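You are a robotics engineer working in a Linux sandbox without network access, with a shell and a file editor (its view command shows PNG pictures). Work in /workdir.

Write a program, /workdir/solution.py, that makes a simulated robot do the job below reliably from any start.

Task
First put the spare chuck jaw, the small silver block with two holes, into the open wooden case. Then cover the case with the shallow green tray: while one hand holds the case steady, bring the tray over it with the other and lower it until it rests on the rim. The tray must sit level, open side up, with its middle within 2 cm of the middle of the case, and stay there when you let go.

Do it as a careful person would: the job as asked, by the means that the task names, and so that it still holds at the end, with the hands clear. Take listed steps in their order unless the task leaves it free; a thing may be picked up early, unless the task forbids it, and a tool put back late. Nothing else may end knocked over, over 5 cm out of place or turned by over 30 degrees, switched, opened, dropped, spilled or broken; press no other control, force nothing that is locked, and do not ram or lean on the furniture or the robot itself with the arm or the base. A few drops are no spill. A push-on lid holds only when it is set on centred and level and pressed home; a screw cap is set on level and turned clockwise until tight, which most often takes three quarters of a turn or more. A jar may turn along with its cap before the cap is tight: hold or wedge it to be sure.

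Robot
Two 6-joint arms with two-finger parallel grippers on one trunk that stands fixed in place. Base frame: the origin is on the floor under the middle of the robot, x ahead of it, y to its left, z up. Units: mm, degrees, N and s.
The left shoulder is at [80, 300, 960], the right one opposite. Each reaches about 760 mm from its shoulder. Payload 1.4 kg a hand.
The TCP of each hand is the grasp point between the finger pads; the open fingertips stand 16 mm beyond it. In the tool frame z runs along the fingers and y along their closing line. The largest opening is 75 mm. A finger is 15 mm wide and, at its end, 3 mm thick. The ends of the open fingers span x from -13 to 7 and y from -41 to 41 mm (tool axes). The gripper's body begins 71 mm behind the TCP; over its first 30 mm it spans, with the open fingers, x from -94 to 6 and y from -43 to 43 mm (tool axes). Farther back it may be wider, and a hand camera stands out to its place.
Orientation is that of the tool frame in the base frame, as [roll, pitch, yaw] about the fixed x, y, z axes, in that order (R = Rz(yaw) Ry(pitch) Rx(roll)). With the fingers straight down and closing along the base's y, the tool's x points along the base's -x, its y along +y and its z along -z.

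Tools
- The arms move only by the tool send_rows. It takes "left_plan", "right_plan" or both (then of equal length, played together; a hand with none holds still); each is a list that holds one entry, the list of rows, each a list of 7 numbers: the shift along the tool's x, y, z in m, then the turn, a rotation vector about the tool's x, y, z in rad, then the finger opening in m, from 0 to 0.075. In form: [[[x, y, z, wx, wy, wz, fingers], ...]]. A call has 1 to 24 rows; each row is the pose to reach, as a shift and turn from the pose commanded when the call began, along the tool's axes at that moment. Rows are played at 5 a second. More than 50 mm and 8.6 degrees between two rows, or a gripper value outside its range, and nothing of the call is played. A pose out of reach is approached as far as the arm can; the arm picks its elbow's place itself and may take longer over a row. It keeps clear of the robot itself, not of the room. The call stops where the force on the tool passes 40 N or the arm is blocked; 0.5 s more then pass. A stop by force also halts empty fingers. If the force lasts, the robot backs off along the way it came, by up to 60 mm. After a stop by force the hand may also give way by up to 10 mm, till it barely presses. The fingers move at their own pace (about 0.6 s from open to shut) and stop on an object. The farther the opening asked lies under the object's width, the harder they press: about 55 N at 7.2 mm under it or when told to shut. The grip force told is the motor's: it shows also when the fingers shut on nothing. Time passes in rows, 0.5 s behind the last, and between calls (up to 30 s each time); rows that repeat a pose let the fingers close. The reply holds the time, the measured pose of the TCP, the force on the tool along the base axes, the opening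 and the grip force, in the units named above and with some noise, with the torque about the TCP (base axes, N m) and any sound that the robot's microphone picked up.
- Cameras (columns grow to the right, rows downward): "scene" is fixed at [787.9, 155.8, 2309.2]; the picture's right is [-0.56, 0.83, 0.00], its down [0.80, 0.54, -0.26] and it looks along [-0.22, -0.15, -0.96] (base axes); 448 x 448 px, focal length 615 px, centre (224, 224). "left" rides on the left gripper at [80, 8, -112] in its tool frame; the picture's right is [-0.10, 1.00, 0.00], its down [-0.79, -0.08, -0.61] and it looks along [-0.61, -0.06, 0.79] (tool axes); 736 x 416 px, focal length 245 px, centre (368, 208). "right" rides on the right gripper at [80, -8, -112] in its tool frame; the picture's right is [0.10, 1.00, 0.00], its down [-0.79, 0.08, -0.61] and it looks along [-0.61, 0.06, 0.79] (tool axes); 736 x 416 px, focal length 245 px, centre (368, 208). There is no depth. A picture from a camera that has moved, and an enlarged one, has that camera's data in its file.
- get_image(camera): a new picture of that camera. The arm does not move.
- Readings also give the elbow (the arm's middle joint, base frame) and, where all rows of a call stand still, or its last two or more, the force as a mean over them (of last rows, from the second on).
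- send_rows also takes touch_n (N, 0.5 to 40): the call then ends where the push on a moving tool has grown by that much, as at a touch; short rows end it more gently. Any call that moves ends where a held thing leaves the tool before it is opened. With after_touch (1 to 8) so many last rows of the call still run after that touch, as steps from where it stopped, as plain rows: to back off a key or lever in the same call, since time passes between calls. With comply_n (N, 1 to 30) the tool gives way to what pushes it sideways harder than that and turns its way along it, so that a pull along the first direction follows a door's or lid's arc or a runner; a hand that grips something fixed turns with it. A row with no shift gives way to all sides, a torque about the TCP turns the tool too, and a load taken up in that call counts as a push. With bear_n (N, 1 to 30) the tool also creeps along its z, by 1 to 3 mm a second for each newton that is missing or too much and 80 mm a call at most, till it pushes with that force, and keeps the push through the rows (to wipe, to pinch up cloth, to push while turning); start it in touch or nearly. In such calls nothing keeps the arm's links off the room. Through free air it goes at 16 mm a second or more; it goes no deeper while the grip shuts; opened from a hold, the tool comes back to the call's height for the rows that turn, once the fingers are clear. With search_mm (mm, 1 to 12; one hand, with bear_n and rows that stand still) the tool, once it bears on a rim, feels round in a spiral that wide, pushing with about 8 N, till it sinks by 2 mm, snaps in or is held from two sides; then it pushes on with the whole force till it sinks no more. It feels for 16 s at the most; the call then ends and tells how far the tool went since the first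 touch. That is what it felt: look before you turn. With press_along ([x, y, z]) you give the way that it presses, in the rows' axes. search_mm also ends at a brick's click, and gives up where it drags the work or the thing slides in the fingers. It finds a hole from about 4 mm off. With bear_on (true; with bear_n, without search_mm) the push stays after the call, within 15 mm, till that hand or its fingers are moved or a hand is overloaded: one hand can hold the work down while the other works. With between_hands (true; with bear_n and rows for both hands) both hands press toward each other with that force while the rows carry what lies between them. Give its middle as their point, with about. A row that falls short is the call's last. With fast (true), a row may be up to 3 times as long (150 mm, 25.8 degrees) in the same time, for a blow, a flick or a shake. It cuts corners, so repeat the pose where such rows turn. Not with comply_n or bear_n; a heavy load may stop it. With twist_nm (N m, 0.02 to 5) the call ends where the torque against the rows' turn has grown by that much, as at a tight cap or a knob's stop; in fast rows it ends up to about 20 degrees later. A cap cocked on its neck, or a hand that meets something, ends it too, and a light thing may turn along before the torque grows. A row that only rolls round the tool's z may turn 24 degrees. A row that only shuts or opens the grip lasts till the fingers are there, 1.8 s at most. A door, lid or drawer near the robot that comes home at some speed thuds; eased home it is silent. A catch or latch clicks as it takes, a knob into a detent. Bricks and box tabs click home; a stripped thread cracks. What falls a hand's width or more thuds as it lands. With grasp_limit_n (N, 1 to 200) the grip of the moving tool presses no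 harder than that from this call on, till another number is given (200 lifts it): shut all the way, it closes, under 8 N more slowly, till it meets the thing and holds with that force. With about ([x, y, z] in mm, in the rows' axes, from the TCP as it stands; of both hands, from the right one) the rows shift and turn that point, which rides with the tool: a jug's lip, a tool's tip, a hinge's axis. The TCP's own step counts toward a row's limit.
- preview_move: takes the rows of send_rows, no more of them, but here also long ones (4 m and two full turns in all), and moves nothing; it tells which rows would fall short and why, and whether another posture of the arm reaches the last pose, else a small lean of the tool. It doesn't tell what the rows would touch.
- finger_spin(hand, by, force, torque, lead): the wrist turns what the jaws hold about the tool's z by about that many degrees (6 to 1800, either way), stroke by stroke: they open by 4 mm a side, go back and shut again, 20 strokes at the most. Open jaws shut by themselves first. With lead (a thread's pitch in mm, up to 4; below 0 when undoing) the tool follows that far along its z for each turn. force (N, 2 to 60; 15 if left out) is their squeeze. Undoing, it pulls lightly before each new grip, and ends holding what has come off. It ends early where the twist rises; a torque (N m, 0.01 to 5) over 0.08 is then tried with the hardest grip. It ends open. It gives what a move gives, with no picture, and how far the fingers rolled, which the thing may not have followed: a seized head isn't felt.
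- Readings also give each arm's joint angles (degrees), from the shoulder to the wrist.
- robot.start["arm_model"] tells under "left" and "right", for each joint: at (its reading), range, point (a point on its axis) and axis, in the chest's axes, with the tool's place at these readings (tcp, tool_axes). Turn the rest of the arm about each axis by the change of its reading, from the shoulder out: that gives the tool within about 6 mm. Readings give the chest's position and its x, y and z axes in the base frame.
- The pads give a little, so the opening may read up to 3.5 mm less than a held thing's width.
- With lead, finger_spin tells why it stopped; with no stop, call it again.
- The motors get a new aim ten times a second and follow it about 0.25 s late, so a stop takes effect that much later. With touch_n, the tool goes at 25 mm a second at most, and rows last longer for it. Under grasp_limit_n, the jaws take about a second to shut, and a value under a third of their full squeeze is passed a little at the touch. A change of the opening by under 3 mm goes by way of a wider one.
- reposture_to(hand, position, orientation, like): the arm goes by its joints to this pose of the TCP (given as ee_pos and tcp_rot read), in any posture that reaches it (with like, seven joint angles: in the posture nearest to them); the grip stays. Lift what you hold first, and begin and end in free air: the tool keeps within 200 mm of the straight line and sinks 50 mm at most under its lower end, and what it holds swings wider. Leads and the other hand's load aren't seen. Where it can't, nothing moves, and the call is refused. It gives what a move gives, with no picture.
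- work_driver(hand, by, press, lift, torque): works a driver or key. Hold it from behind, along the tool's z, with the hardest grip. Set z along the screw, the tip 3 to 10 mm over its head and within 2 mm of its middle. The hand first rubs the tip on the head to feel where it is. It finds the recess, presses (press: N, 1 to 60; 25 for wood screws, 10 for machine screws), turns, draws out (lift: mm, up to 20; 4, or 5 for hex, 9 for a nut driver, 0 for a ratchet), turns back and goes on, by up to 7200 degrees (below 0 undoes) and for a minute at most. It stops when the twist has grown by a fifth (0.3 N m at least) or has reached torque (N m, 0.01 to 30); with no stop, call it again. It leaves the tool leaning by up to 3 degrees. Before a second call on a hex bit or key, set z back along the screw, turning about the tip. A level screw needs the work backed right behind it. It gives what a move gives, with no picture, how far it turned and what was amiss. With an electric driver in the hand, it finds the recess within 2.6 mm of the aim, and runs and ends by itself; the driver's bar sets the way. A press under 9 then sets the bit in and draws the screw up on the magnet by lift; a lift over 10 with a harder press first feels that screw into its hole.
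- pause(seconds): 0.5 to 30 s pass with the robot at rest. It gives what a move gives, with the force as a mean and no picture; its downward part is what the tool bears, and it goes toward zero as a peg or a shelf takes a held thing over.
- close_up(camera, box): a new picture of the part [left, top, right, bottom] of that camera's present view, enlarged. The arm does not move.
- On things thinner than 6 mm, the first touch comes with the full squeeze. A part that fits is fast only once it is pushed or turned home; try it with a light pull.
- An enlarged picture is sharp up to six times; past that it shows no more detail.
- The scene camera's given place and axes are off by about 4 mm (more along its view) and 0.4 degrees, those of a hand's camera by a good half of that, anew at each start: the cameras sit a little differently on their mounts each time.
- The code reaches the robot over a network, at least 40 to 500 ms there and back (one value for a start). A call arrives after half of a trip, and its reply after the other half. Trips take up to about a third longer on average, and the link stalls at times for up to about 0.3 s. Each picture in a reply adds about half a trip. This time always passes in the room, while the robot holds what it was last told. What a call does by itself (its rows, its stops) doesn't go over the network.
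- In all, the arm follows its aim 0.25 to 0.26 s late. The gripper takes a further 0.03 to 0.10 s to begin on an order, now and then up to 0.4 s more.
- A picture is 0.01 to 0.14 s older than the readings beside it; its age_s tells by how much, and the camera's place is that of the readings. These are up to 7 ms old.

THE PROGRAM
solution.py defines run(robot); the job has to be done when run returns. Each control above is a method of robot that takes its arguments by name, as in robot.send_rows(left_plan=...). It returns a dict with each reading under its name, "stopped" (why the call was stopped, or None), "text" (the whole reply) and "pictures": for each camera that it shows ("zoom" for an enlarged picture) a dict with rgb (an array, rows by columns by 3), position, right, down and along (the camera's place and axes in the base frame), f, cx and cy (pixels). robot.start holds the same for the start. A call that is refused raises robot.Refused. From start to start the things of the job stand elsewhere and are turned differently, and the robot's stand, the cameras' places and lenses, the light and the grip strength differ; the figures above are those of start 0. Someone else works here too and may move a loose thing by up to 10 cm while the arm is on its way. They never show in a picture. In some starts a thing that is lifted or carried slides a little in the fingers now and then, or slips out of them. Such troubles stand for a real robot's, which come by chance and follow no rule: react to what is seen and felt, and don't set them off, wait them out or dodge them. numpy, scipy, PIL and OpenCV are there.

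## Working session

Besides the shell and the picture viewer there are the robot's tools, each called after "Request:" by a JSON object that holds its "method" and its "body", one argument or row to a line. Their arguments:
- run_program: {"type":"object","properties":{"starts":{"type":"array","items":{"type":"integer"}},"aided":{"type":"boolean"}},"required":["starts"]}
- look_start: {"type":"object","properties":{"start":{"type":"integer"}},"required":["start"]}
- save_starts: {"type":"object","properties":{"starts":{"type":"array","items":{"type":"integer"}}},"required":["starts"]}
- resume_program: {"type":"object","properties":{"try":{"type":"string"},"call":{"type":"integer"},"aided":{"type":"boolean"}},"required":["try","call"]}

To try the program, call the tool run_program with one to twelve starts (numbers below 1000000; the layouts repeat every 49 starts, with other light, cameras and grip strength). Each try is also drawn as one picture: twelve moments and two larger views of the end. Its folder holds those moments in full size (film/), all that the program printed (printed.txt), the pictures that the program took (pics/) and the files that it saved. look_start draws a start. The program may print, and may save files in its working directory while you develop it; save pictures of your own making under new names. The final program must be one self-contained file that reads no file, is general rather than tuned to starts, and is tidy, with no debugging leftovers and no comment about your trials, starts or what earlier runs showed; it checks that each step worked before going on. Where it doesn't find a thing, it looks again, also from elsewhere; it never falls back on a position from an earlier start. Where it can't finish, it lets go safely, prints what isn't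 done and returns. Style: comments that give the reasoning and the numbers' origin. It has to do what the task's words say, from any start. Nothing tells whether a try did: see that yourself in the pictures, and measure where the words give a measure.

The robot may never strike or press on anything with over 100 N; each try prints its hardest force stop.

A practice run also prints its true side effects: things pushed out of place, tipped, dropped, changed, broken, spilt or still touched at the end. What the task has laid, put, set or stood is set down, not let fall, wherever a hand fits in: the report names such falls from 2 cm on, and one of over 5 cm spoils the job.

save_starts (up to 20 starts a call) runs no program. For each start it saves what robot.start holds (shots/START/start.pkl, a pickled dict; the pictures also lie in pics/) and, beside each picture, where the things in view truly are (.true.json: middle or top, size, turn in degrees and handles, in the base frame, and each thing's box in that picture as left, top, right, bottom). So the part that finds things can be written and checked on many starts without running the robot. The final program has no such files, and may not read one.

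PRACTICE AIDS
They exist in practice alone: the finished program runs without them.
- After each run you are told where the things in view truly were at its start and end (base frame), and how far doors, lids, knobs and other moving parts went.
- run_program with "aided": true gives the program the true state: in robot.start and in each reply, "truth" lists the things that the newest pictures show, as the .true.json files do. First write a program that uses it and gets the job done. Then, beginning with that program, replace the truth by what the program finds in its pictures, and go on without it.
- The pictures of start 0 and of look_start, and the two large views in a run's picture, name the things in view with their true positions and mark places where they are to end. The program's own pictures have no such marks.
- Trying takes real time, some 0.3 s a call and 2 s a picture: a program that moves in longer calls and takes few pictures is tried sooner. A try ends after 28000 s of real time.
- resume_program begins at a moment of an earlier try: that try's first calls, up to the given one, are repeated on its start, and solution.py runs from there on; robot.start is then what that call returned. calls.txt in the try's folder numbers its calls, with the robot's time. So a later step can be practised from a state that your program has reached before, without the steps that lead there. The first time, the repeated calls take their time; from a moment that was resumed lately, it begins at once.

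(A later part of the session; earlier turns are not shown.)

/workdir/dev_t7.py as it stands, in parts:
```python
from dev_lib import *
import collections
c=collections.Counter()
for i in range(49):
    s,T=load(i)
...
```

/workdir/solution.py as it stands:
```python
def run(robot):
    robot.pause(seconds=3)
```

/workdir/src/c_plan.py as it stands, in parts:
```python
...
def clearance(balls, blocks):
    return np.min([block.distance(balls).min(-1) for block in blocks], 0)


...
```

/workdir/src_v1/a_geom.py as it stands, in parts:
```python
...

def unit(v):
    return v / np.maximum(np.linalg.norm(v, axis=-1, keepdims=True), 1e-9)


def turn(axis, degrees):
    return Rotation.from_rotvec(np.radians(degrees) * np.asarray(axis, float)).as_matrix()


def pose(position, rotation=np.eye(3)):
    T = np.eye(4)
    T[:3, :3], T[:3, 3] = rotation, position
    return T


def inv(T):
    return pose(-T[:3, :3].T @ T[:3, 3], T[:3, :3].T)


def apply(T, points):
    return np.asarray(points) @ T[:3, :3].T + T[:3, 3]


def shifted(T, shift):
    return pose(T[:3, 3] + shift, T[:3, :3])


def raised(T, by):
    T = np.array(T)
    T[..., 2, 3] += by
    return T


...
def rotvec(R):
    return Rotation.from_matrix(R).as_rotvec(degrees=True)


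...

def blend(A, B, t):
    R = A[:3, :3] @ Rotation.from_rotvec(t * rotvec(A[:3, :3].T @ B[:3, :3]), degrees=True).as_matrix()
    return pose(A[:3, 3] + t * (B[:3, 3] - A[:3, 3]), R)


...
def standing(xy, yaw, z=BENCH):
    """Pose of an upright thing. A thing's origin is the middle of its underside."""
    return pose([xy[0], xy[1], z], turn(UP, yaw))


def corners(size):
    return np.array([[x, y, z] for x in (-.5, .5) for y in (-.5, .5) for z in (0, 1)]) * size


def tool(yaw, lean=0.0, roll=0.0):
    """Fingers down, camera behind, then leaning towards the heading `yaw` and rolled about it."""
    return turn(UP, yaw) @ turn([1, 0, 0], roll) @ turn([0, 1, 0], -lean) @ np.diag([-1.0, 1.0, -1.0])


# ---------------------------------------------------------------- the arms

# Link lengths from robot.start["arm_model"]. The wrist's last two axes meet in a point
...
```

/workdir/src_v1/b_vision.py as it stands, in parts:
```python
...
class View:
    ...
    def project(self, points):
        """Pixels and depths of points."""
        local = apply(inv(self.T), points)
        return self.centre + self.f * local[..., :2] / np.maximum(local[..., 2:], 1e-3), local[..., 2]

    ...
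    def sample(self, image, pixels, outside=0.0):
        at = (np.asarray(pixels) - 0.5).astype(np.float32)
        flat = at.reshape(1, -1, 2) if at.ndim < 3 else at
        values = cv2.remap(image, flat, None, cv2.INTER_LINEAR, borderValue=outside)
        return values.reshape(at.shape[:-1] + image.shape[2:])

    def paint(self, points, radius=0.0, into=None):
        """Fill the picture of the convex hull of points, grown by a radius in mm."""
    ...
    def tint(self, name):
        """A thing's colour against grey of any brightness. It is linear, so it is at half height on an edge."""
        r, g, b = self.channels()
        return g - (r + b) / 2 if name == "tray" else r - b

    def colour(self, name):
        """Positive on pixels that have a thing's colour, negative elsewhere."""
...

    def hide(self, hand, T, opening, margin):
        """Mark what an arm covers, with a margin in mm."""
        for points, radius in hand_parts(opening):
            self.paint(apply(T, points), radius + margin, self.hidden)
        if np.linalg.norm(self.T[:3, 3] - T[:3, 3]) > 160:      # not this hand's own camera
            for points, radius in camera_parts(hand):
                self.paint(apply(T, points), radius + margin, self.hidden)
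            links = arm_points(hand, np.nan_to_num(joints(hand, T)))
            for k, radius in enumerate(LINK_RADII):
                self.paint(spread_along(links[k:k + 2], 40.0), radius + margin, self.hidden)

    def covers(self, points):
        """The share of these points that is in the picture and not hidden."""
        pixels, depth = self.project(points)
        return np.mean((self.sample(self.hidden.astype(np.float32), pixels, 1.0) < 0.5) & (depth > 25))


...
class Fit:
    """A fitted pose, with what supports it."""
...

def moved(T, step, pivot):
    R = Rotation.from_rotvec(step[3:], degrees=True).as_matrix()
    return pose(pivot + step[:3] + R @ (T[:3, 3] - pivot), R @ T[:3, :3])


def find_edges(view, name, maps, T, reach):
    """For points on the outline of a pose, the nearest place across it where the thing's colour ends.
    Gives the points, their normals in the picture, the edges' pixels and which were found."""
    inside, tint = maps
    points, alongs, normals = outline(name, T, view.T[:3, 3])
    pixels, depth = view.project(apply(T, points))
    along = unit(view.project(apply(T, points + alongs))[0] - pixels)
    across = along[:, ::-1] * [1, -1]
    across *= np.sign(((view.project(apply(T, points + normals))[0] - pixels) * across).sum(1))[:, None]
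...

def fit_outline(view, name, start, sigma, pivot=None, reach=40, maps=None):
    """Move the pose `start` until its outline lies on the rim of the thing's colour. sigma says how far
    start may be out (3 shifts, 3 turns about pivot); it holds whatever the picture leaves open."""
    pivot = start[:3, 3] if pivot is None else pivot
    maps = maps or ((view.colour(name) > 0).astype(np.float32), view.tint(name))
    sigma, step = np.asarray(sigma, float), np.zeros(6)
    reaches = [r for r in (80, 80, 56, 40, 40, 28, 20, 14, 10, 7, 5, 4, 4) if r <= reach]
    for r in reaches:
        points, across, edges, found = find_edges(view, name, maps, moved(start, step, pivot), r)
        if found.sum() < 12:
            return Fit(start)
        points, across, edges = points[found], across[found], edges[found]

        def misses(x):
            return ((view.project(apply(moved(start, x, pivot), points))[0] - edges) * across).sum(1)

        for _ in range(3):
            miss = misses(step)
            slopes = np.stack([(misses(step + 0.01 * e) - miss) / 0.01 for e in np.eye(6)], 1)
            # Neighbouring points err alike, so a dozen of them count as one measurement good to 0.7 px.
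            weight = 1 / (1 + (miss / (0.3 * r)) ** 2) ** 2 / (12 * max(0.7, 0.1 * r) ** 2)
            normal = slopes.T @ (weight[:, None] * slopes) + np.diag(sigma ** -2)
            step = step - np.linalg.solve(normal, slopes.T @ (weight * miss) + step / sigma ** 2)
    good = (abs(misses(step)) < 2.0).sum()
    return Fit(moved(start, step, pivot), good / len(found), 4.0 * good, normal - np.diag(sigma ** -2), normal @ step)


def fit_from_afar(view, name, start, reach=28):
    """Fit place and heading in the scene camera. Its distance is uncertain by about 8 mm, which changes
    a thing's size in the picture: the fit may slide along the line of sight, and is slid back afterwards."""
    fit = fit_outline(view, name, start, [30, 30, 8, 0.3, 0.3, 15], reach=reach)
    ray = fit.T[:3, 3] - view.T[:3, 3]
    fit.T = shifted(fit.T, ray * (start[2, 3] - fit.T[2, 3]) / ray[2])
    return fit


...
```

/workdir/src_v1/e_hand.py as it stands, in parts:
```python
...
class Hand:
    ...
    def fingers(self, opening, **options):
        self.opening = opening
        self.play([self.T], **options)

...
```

View /workdir/pics/s.png

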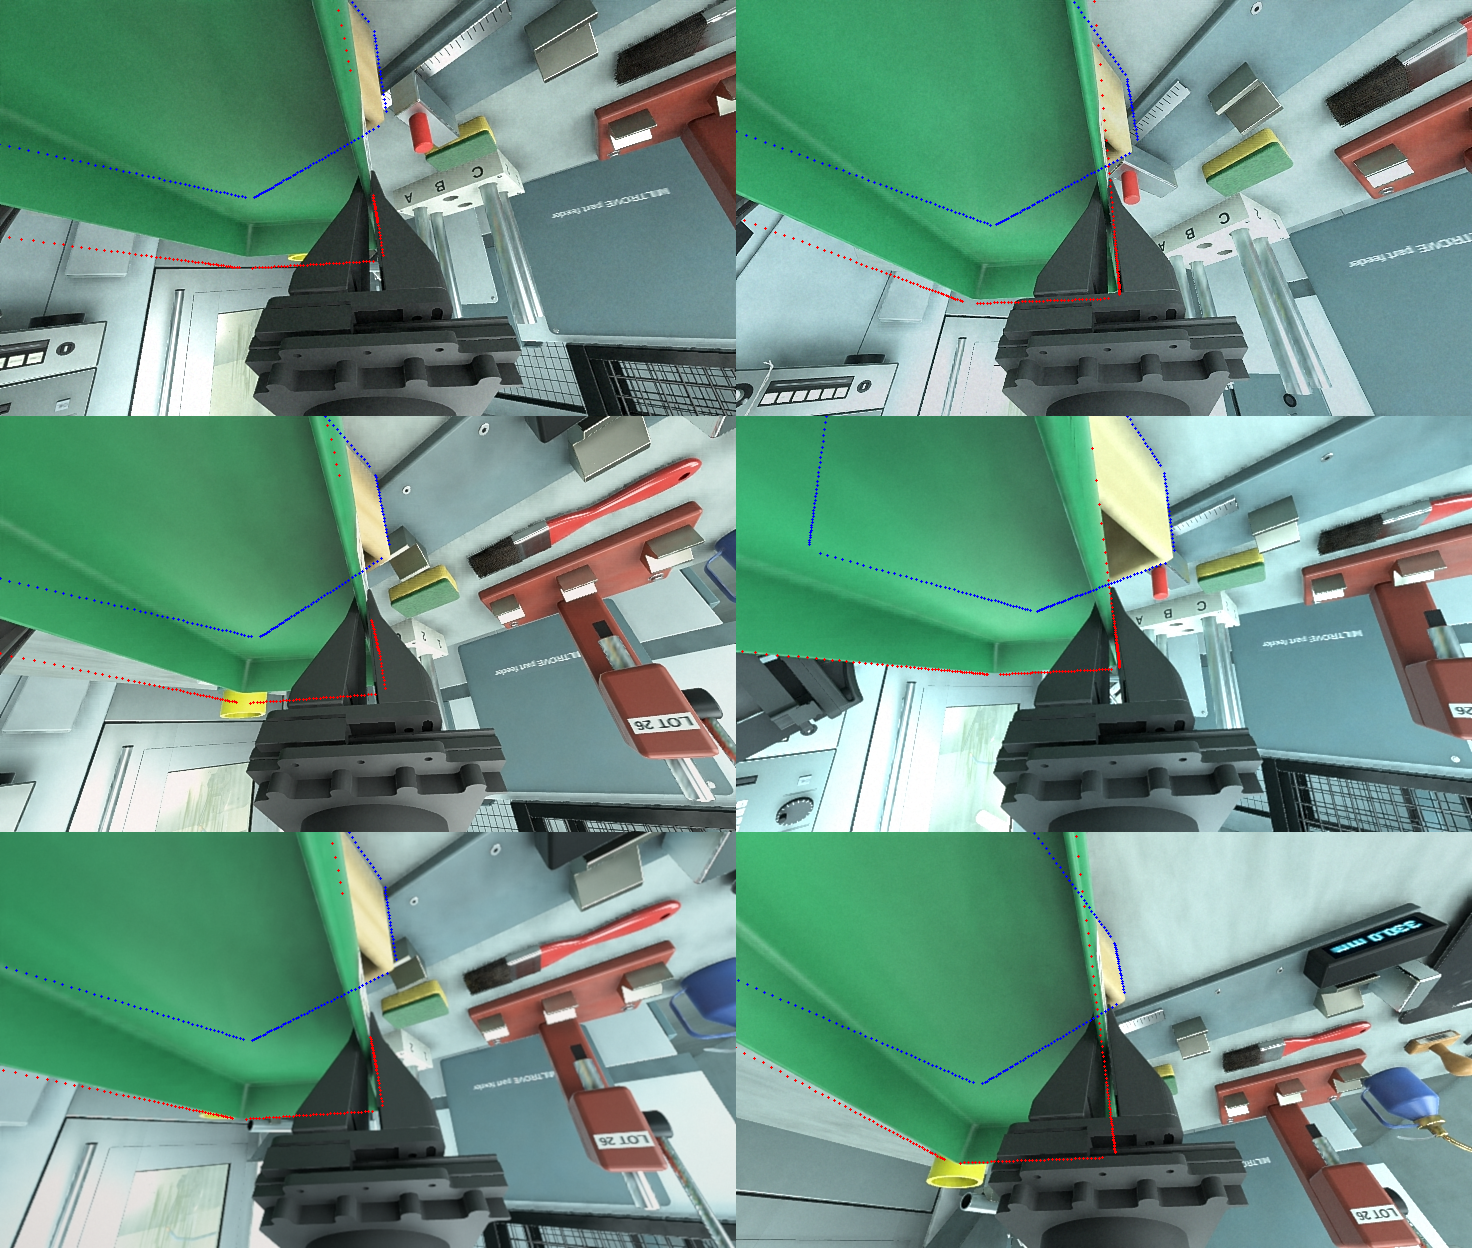

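```bash
cd /workdir && rm -rf src_v2 && cp -r src src_v2
python3 - <<'E'
p='src/a_geom.py'; s=open(p).read()
head='''"""Put the spare chuck jaw into the wooden case, then cover the case with the green tray.

The scene camera places the things. The motors' readings are off by up to 25 mm and 7 degrees, so each hand
learns its own error from what its camera sees of those things. Grasps and ways are chosen for reach and
clearance. Every step begins with a look at how things stand, so that a slip, a thing that has been moved or
a failed grasp only leads to another try.

Units are mm, degrees and newtons. Poses are 4 x 4 matrices in the base frame.
"""
import collections
import functools
import itertools

import cv2
import numpy as np
from scipy.optimize import linprog
from scipy.spatial.transform import Rotation

UP = np.array([0.0, 0.0, 1.0])
BENCH = 800.0                              # height of the bench top
JAW = np.array([78.0, 32.0, 40.0])         # length, width, height of the three things
CASE = np.array([200.0, 200.0, 98.0])
TRAY = np.array([330.0, 170.0, 45.0])
CASE_WALL, CASE_FLOOR, TRAY_WALL = 10.0, 10.0, 3.0     # thicknesses
RIM = BENCH + CASE[2]


'''
a=s.index('def unit('); b=s.index('# ---------------------------------------------------------------- the arms')
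mid=s[a:b]
mid=mid.replace('''def shifted(T, shift):
    return pose(T[:3, 3] + shift, T[:3, :3])


def raised(T, by):
    T = np.array(T)
    T[..., 2, 3] += by
    return T
''','''def shifted(T, shift):
    T = np.array(T)
    T[..., :3, 3] += shift
    return T


def raised(T, by):
    return shifted(T, by * UP)
''')
mid=mid.replace('''def blend(A, B, t):''','''def difference(A, B):
    """The shift and the turn, in base axes, that take pose A to pose B."""
    return np.concatenate([B[:3, 3] - A[:3, 3], rotvec(B[:3, :3] @ A[:3, :3].T)])


def moved(T, step, pivot):
    """A pose after such a shift and turn, the turn being about a pivot."""
    R = Rotation.from_rotvec(step[3:], degrees=True).as_matrix()
    return pose(pivot + step[:3] + R @ (T[:3, 3] - pivot), R @ T[:3, :3])


def blend(A, B, t):''')
mid=mid.replace('''def corners(size):
    return np.array([[x, y, z] for x in (-.5, .5) for y in (-.5, .5) for z in (0, 1)]) * size
''','''def corners(size):
    return np.array([[x, y, z] for x in (-.5, .5) for y in (-.5, .5) for z in (0, 1)]) * size


# Corners are ordered like the bits of their index, so the two ends of an edge differ in one bit.
EDGES = [[i, i | bit] for i in range(8) for bit in (1, 2, 4) if not i & bit]


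def combinations(*values):
    return np.array(list(itertools.product(*values)))
''')
tail='''# ---------------------------------------------------------------- shapes as balls (x, y, z, radius)

def spread_along(ends, spacing):
    return np.linspace(ends[0], ends[-1], 2 + int(np.linalg.norm(ends[-1] - ends[0]) / spacing))


def as_balls(points, radius=0.0):
    return np.concatenate([points, np.full(np.shape(points)[:-1] + (1,), radius)], -1)


def box_balls(size, spacing=20.0):
    """Points on the edges and the underside of a thing."""
    edges = [spread_along(corners(size)[edge], spacing) for edge in EDGES]
    under = combinations(*(np.arange(spacing - half, half, spacing) for half in size[:2] / 2), [0])
    return as_balls(np.vstack(edges + [under.reshape(-1, 3)]))


def placed(T, balls):
    """Balls carried by one pose or a stack of poses."""
    centres = balls[:, :3] @ np.swapaxes(T[..., :3, :3], -1, -2) + T[..., None, :3, 3]
    return np.concatenate([centres, np.broadcast_to(balls[:, 3:], centres.shape[:-1] + (1,))], -1)


def between(a, b):
    """Least distance between a set of balls, or a stack of such sets, and one other set. Every third ball will do."""
    a, b = a[..., ::3, :], b[::3]
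    squares = (a[..., None, :3] ** 2).sum(-1) + (b[:, :3] ** 2).sum(-1) - 2 * a[..., :3] @ b[:, :3].T
    return (np.sqrt(np.maximum(squares, 0)) - a[..., 3:] - b[:, 3]).min((-1, -2))


def box_distance(poses, size, balls):
    """Least distance between a set of balls and a thing at each of a stack of poses."""
    local = (balls[:, :3] - poses[:, None, :3, 3]) @ poses[:, :3, :3] - size[2] / 2 * UP
    over = abs(local) - size / 2
    return (np.linalg.norm(np.maximum(over, 0), axis=-1) + np.minimum(over.max(-1), 0) - balls[:, 3]).min(-1)


# ---------------------------------------------------------------- the arms

# Link lengths from robot.start["arm_model"]. The wrist's last two axes meet in a point
# that lies in the arm's upright plane, so the joints follow from a pose in closed form.
UPPER, FORE, FORE_RISE, WRIST = 264.0, 245.0, 60.0, 74.0
WRIST_CENTRE = np.array([-44.0, 0.0, -166.3])      # in the tool frame
LOWER = np.hypot(FORE, FORE_RISE)
STRAIGHT = np.degrees(np.arctan2(FORE_RISE, FORE))
# Ranges of swing, shoulder, elbow, wrist pitch, wrist yaw and roll.
LOW = np.array([-140.0, -88.0, STRAIGHT, -88.0, -88.0, -118.0])
HIGH = np.array([140.0, 118.0, 175.0, 88.0, 88.0, 118.0])
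LINK_RADII = (45.0, 42.0, 40.0, 36.0)              # upper arm, forearm, wrist, wrist motor

# A finger's cross-sections, measured in pictures of the hand: z, least x, greatest x, thickness.
FINGER = np.array([[16, -12, 6, 3], [0, -21, 7, 7], [-20, -34, 8, 12], [-40, -49, 9, 18],
                   [-55, -68, 10, 22], [-69, -95, 11, 25]], float)


def hand_parts(opening):
    """The hand as convex parts in the tool frame, each a set of points and a radius round them."""
    parts = []
    for side in (-1, 1):
        rings = [[[x, side * (opening / 2 + y), z] for x in (x0, x1) for y in (0, t)] for z, x0, x1, t in FINGER]
        parts += [(np.array(a + b), 0.0) for a, b in zip(rings, rings[1:])]
    wide = max(46.0, opening / 2 + 25)
    parts.append((combinations((-95, 10), (-wide, wide), (-69, -80)), 0.0))
    parts.append((combinations((-95, 8), (-46, 46), (-80, -101)), 0.0))
    parts.append((np.array([[-44.0, 0, -110], [-44, 0, -180]]), 31.0))
    return parts


class Arm:
    """The geometry of one arm. Most methods take one pose or a stack of poses."""

    def __init__(self, name):
        self.name, self.side = name, 1.0 if name == "left" else -1.0
        self.base = np.array([60.0, 300.0 * self.side, 960.0])
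        camera = np.array([[87.0, 8 * self.side, -120]])
        self.camera_parts = [(camera, 17.0), (np.vstack([camera, [-20, 0, -120]]), 5.0)]    # with its stalk
        self.offsets, self.shift = np.zeros(6), np.zeros(3)    # errors of its joints and of the scene camera
        self.doubts = []                                       # poses from which a step has failed

    def joints(self, T):
        """Joint angles. Where the arm is too short, the elbow is a degree past straight for each mm lacking."""
        x, z = T[..., :3, 0], T[..., :3, 2]
        d = T[..., :3, 3] + T[..., :3, :3] @ WRIST_CENTRE - self.base
        swing = np.arctan2(d[..., 1], d[..., 0])
        out = np.stack([np.cos(swing), np.sin(swing), 0 * swing], -1)
        pitch = np.arctan2(-z[..., 2], (z * out).sum(-1))
        yaw = np.arcsin(np.clip((z * np.cross(UP, out)).sum(-1), -1, 1))
        x0 = -np.sin(pitch)[..., None] * out - np.cos(pitch)[..., None] * UP
        roll = np.arctan2((np.cross(x0, x) * z).sum(-1), (x0 * x).sum(-1))
        r = (d * out).sum(-1) - 20.0 - WRIST * np.cos(pitch)
        h = d[..., 2] + WRIST * np.sin(pitch)
        span = np.hypot(r, h)
        bend = np.arccos(np.clip((span ** 2 - UPPER ** 2 - LOWER ** 2) / (2 * UPPER * LOWER), -1, 1))
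        bend = bend - np.radians(np.clip(span - UPPER - LOWER, 0, 30))
        shoulder = np.arctan2(r, h) - np.arctan2(LOWER * np.sin(bend), UPPER + LOWER * np.cos(bend))
        elbow = bend + np.radians(STRAIGHT)
        return np.degrees(np.stack([swing, shoulder, elbow, pitch - shoulder - elbow + np.pi / 2, yaw, roll], -1))

    def slack(self, T):
        """Degrees left to the nearest end of a joint. Near straight the elbow yields little reach and the force
        reading runs wild, so there it is the reach left that counts, 20 mm like 12 degrees."""
        q = self.joints(shifted(T, -self.shift)) - self.offsets
        bend = q[..., 2] - STRAIGHT
        left = np.where(bend > 0, (UPPER + LOWER) * (1 - np.cos(np.radians(bend) / 2)), bend)
        return np.minimum(np.minimum(q - LOW, HIGH - q).min(-1), 0.6 * left)

    def points(self, q):
        """Shoulder, elbow, wrist pitch joint, wrist centre and the wrist's outer motor, for joint angles."""
        swing, shoulder, elbow, wrist = np.moveaxis(np.radians(q[..., :4, None]), -2, 0)
        out = np.cos(swing) * [1, 0, 0] + np.sin(swing) * [0, 1, 0]
        points = [self.base + 20.0 * out]
        for angle, ahead, above in ((shoulder, 0, UPPER), (shoulder + elbow - np.pi / 2, FORE, FORE_RISE),
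                                    (shoulder + elbow + wrist - np.pi / 2, WRIST, 0),
                                    (shoulder + elbow + wrist - np.pi / 2, 0, 65.0)):
            cos, sin = np.cos(angle), np.sin(angle)
            points.append(points[-1] + (ahead * cos + above * sin) * out + (above * cos - ahead * sin) * UP)
        return np.stack(points, -2)

    def tool_pose(self, q):
        R = Rotation.from_euler("ZYZ", [q[0], q[1] + q[2] + q[3] - 90, q[4]], degrees=True).as_matrix()
        R = R @ turn([1, 0, 0], q[5]) @ turn([0, 1, 0], 90)
        return pose(self.points(q)[3] - R @ WRIST_CENTRE, R)

    def inward(self, T):
        """The level direction in which the arm draws in without a turn of its swing or its roll."""
        return unit((self.base - apply(T, WRIST_CENTRE)) * [1, 1, 0])

    @functools.lru_cache(None)
    def hand_balls(self, opening):
        """The hand in the tool frame; parts without a radius are given by points on their edges."""
        balls = []
        for points, radius in hand_parts(opening) + self.camera_parts:
            if radius:
                dots = spread_along(points, 15.0)
            elif np.ptp(points[:, 1]) < 40:      # a finger is thin, so the edges across it are left out
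                dots = np.vstack([spread_along(points[[i, j]], 11.0) for i, j in EDGES if j - i > 1])
            else:
                dots = np.vstack([spread_along(points[edge], 24.0) for edge in EDGES])
            balls.append(as_balls(dots, radius))
        return np.unique(np.vstack(balls).round(1), axis=0)

    def body(self, T, opening):
        """The hand and the arm from the elbow on, as balls in the base frame."""
        points = self.points(self.joints(T))
        links = [as_balls(np.linspace(points[..., k, :], points[..., k + 1, :], count, axis=-2), LINK_RADII[k])
                 for k, count in ((1, 7), (2, 2), (3, 3))]
        return np.concatenate([placed(T, self.hand_balls(round(opening)))] + links, -2)

    def trust(self, T):
        """A factor on the merit of poses: a half for each failure within about 25 mm and 15 degrees."""
        scale = np.array([1 / 0.37] * 3 + [1 / 25])
        return np.prod([1 - 0.5 * np.exp(-(((T - D) * scale) ** 2).sum((-1, -2))) for D in self.doubts], 0)
'''
open(p,'w').write(head+mid+tail)

p='src/b_vision.py'; s=open(p).read()
a=s.index('    def hide('); b=s.index('    def covers(')
s=s[:a]+'''    def hide(self, arm, T, opening, margin):
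        """Mark what an arm covers, with a margin in mm."""
        for points, radius in hand_parts(opening):
            self.paint(apply(T, points), radius + margin, self.hidden)
        if np.linalg.norm(self.T[:3, 3] - T[:3, 3]) > 160:      # not this hand's own camera
            for points, radius in arm.camera_parts:
                self.paint(apply(T, points), radius + margin, self.hidden)
            links = arm.points(arm.joints(T))
            for k, radius in enumerate(LINK_RADII):
                self.paint(spread_along(links[k:k + 2], 40.0), radius + margin, self.hidden)

    def without_tray(self):
        """This picture with the tray marked as hiding what is under it."""
        view = copy.copy(self)
        view.hidden = self.hidden | cv2.dilate((self.colour("tray") > 0).astype(np.uint8), np.ones((5, 5)))
        return view

'''+s[b:]
a=s.index('def moved('); b=s.index('def find_edges(')
s=s[:a]+s[b:]
s=s.replace("def fit_outline(view, name, start, sigma, pivot=None, reach=40, maps=None):","def fit_outline(view, name, start, sigma, pivot, reach):")
s=s.replace("    pivot = start[:3, 3] if pivot is None else pivot\n    maps = maps or ((view.colour(name) > 0).astype(np.float32), view.tint(name))","    maps = (view.colour(name) > 0).astype(np.float32), view.tint(name)")
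s=s.replace("[30, 30, 8, 0.3, 0.3, 15], reach=reach)","[30, 30, 8, 0.3, 0.3, 15], start[:3, 3], reach)")
s+='''

def edge_score(view, slopes, T, size, shifts):
    """How clearly the visible edges of a box show in the picture, from 0 to 1, for each of many shifts of it."""
    eye, ends, pieces = apply(inv(T), view.T[:3, 3]), corners(size), []
    for a, b in ends[EDGES]:
        outward = np.sign(a - size[2] / 2 * UP) * (a == b)
        if (outward * unit(eye - a)).max() > 0.05:
            # Along a piece of some 30 mm the brightness steps one way, so its slope is averaged with its sign.
            count = int(np.linalg.norm(b - a) / 30)
            pieces.append(np.linspace(a, b, 8 * count + 2)[1:-1].reshape(count, 8, 3))
    pieces = apply(T, np.concatenate(pieces))
    pixels = view.project(pieces)[0]
    along = unit(pixels[:, -1] - pixels[:, 0])
    slope = view.sample(slopes, view.project(pieces.reshape(-1, 3) + shifts[:, None])[0])
    slope = slope.reshape(len(shifts), len(pieces), 8, 2).mean(2)
    step = np.maximum(abs((slope * along[:, ::-1] * [1, -1]).sum(-1)) - abs((slope * along).sum(-1)), 0)
    return (step / (step + 0.02)).mean(1)      # a step of 5 % in brightness counts half


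def fit_jaw(view, T, size):
    """Fit the jaw's whole box in a hand's picture, which gives its distance too: first coarsely within
    26 mm of the pose T, then finely. Gives the score and the pose."""
    ray = unit(apply(T, size[2] / 2 * UP) - view.T[:3, 3])
    across = unit(np.cross(ray, view.T[:3, 1]))
    axes = np.array([across, np.cross(ray, across), ray])
    free = 1 - cv2.dilate(view.hidden, np.ones((5, 5)))
    for blur, step, wide, deep, yaw in ((1.8, 2, 26, 24, 8), (1.0, 1, 3, 9, 3)):
        light = cv2.GaussianBlur(np.log(view.rgb.mean(-1) + 20), (0, 0), blur)
        slopes = np.stack(np.gradient(light)[::-1], -1) * free[..., None] * np.float32(blur)
        sideways = np.arange(-wide, wide + 1, step)
        shifts = combinations(sideways, sideways, np.arange(-deep, deep + 1, 3 * step)) @ axes
        turned = [T @ standing((0, 0), angle, 0) for angle in np.linspace(-yaw, yaw, 5)]
        scores = np.array([edge_score(view, slopes, start, size, shifts) for start in turned])
        i, j = np.unravel_index(scores.argmax(), scores.shape)
        T = shifted(turned[i], shifts[j])
    return scores.max(), T


def point_fit(expected, seen, pivot):
    """A Fit that says no more than that a point is seen, to about 2 mm, away from where it was expected."""
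    slopes = np.hstack([np.eye(3), np.radians(np.cross(np.eye(3), expected - pivot)).T]) / 2.0
    return Fit(pose(seen), weight=slopes.T @ slopes, pull=slopes.T @ (seen - expected) / 2.0)
'''
open(p,'w').write(s)
p='src/a_geom.py'; s=open(p).read(); s=s.replace("import collections\n","import collections\nimport copy\n"); open(p,'w').write(s)
E
cat > src/d_calib.py <<'E'


# ---------------------------------------------------------------- where a hand truly is

class Calibration:
    """Learns how far a hand is from where its motors say, from what its camera sees of things that the scene
    camera has placed. The error is taken as a Gaussian process: an offset of each joint and of the scene
    camera, which carry over to all postures, and a rest that only holds for postures nearby."""

    JOINTS = np.array([1.5, 1.5, 2.0, 2.0, 2.5, 3.5])      # standard deviations, degrees
    SCENE = np.array([7.0, 7.0, 0.0, 0.0, 0.0, 0.5])       # these as three shifts and three turns
    REST, NEARBY = np.array([3.0, 3.0, 3.0, 1.0, 1.0, 1.0]), 35.0
    NOISE = np.array([1.5, 1.5, 1.5, 0.6, 0.6, 0.6])       # of one sighting, however sharp its picture

    def __init__(self, arm):
        self.arm, self.sightings, self.weights = arm, [], []

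    def posture(self, read):
        """The joint angles, and how the hand's pose answers to each offset."""
        q = self.arm.joints(read)
        T = self.arm.tool_pose(q)
        slopes = [difference(T, self.arm.tool_pose(q + 0.1 * e)) / 0.1 for e in np.diag(self.JOINTS)]
        return q, np.hstack([np.transpose(slopes), np.diag(self.SCENE)])

    def covariance(self, a, b):
        near = np.exp(-0.5 * ((a[0] - b[0]) ** 2).sum() / self.NEARBY ** 2)
        return a[1] @ b[1].T + near * np.diag(self.REST ** 2)

    def error(self, read):
        here = self.posture(read)
        return sum((self.covariance(here, there) @ w for (there, _, _), w in zip(self.sightings, self.weights)),
                   np.zeros(6))

    def true(self, read):
        return moved(read, self.error(read), read[:3, 3])

    def reading(self, T):
        """What the motors will read when the hand is truly at T."""
        read = T
        for _ in range(2):
            read = moved(T, -self.error(read), T[:3, 3])
        return read

    def learn(self, read, fit):
        """Take in a fit that began at the thing's known pose, with the hand taken to be at true(read).
        The thing seems to have moved one way by as much as the hand is out the other way."""
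        blur = np.linalg.inv(np.eye(6) + fit.weight @ np.diag(self.NOISE ** 2))
        self.sightings.append((self.posture(read), blur @ fit.weight, blur @ (fit.weight @ self.error(read) - fit.pull)))
        postures, weights, pulls = zip(*self.sightings)
        system = np.block([[weight @ self.covariance(a, b) for b in postures] for a, weight in zip(postures, weights)])
        self.weights = np.linalg.solve(np.eye(len(system)) + system, np.concatenate(pulls)).reshape(-1, 6)
        offsets = sum(slopes.T @ w for (_, slopes), w in zip(postures, self.weights))
        self.arm.offsets, self.arm.shift = offsets[:6] * self.JOINTS, offsets[6:9] * self.SCENE[:3]
E
```

```text
(no output)
```

```bash
cd /workdir && ls -la . src src_v2 dbg && wc -l src/*.py src_v2/*.py dbg/*.py && cat build.sh
```

```text
.:
total 188
drwxr-xr-x 11 agent agent  4096 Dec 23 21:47 .
drwxr-xr-x 22 root  root   4096 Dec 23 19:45 ..
drwxr-xr-x  2 agent agent  4096 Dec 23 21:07 __pycache__
-rwxr-xr-x  1 agent agent   159 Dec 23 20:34 build.sh
-rw-r--r--  1 agent agent 39407 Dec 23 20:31 calib.pkl
drwxr-xr-x  2 agent agent  4096 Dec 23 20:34 dbg
-rw-r--r--  1 agent agent  1107 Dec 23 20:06 dev_g.py
-rw-r--r--  1 agent agent  1569 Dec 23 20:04 dev_ik.py
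-rw-r--r--  1 agent agent  1295 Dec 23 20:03 dev_kin.py
-rw-r--r--  1 agent agent  2451 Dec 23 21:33 dev_lib.py
-rw-r--r--  1 agent agent  1048 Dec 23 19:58 dev_list.py
-rw-r--r--  1 agent agent   469 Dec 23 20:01 dev_sheet.py
-rw-r--r--  1 agent agent   918 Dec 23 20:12 dev_t1.py
-rw-r--r--  1 agent agent   854 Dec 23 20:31 dev_t10.py
-rw-r--r--  1 agent agent   511 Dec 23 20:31 dev_t11.py
-rw-r--r--  1 agent agent   593 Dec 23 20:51 dev_t12.py
-rw-r--r--  1 agent agent   384 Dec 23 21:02 dev_t13.py
-rw-r--r--  1 agent agent   643 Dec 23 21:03 dev_t14.py
-rw-r--r--  1 agent agent   413 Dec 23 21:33 dev_t15.py
-rw-r--r--  1 agent agent  2401 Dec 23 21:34 dev_t16.py
-rw-r--r--  1 agent agent   374 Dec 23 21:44 dev_t17.py
-rw-r--r--  1 agent agent  1083 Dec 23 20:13 dev_t2.py
-rw-r--r--  1 agent agent   648 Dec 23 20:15 dev_t3.py
-rw-r--r--  1 agent agent  2063 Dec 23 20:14 dev_t4.py
-rw-r--r--  1 agent agent  2174 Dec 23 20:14 dev_t5.py
-rw-r--r--  1 agent agent  1869 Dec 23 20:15 dev_t6.py
-rw-r--r--  1 agent agent  2049 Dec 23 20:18 dev_t7.py
-rw-r--r--  1 agent agent   793 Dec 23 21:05 dev_t8.py
-rw-r--r--  1 agent agent   825 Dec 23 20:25 dev_t9.py
drwxr-xr-x  2 agent agent  4096 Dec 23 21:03 pics
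drwxr-xr-x 35 agent agent  4096 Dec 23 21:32 runs
drwxr-xr-x 51 agent agent  4096 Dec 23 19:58 shots
-rw-r--r--  1 agent agent    43 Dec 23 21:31 solution.py
drwxr-xr-x  2 agent agent  4096 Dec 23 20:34 src
drwxr-xr-x  2 agent agent  4096 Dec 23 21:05 src_v1
drwxr-xr-x  2 agent agent  4096 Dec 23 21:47 src_v2
drwxr-xr-x  3 agent agent  4096 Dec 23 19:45 start0

dbg:
total 12
drwxr-xr-x  2 agent agent 4096 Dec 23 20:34 .
drwxr-xr-x 11 agent agent 4096 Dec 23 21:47 ..
-rw-r--r--  1 agent agent 3212 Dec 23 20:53 z_debug.py

src:
total 100
drwxr-xr-x  2 agent agent  4096 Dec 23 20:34 .
drwxr-xr-x 11 agent agent  4096 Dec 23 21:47 ..
-rw-r--r--  1 agent agent 11968 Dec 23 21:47 a_geom.py
-rw-r--r--  1 agent agent 21681 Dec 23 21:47 b_vision.py
-rw-r--r--  1 agent agent 13897 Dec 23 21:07 c_plan.py
-rw-r--r--  1 agent agent  2810 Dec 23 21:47 d_calib.py
-rw-r--r--  1 agent agent 10761 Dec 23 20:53 e_hand.py
-rw-r--r--  1 agent agent 21709 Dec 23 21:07 f_job.py

src_v2:
total 96
drwxr-xr-x  2 agent agent  4096 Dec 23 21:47 .
drwxr-xr-x 11 agent agent  4096 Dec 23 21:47 ..
-rw-r--r--  1 agent agent  9269 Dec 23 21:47 a_geom.py
-rw-r--r--  1 agent agent 19100 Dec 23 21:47 b_vision.py
-rw-r--r--  1 agent agent 13897 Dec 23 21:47 c_plan.py
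-rw-r--r--  1 agent agent  2700 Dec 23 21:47 d_calib.py
-rw-r--r--  1 agent agent 10761 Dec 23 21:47 e_hand.py
-rw-r--r--  1 agent agent 21709 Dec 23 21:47 f_job.py
   272 src/a_geom.py
   386 src/b_vision.py
   265 src/c_plan.py
    53 src/d_calib.py
   233 src/e_hand.py
   431 src/f_job.py
   230 src_v2/a_geom.py
   343 src_v2/b_vision.py
   265 src_v2/c_plan.py
    55 src_v2/d_calib.py
   233 src_v2/e_hand.py
   431 src_v2/f_job.py
    70 dbg/z_debug.py
  3267 total
#!/bin/bash
cd /workdir; cat src/*.py > solution.py; [ "$1" = d ] && cat dbg/z_debug.py >> solution.py; python3 -m py_compile solution.py && wc -l solution.py
```

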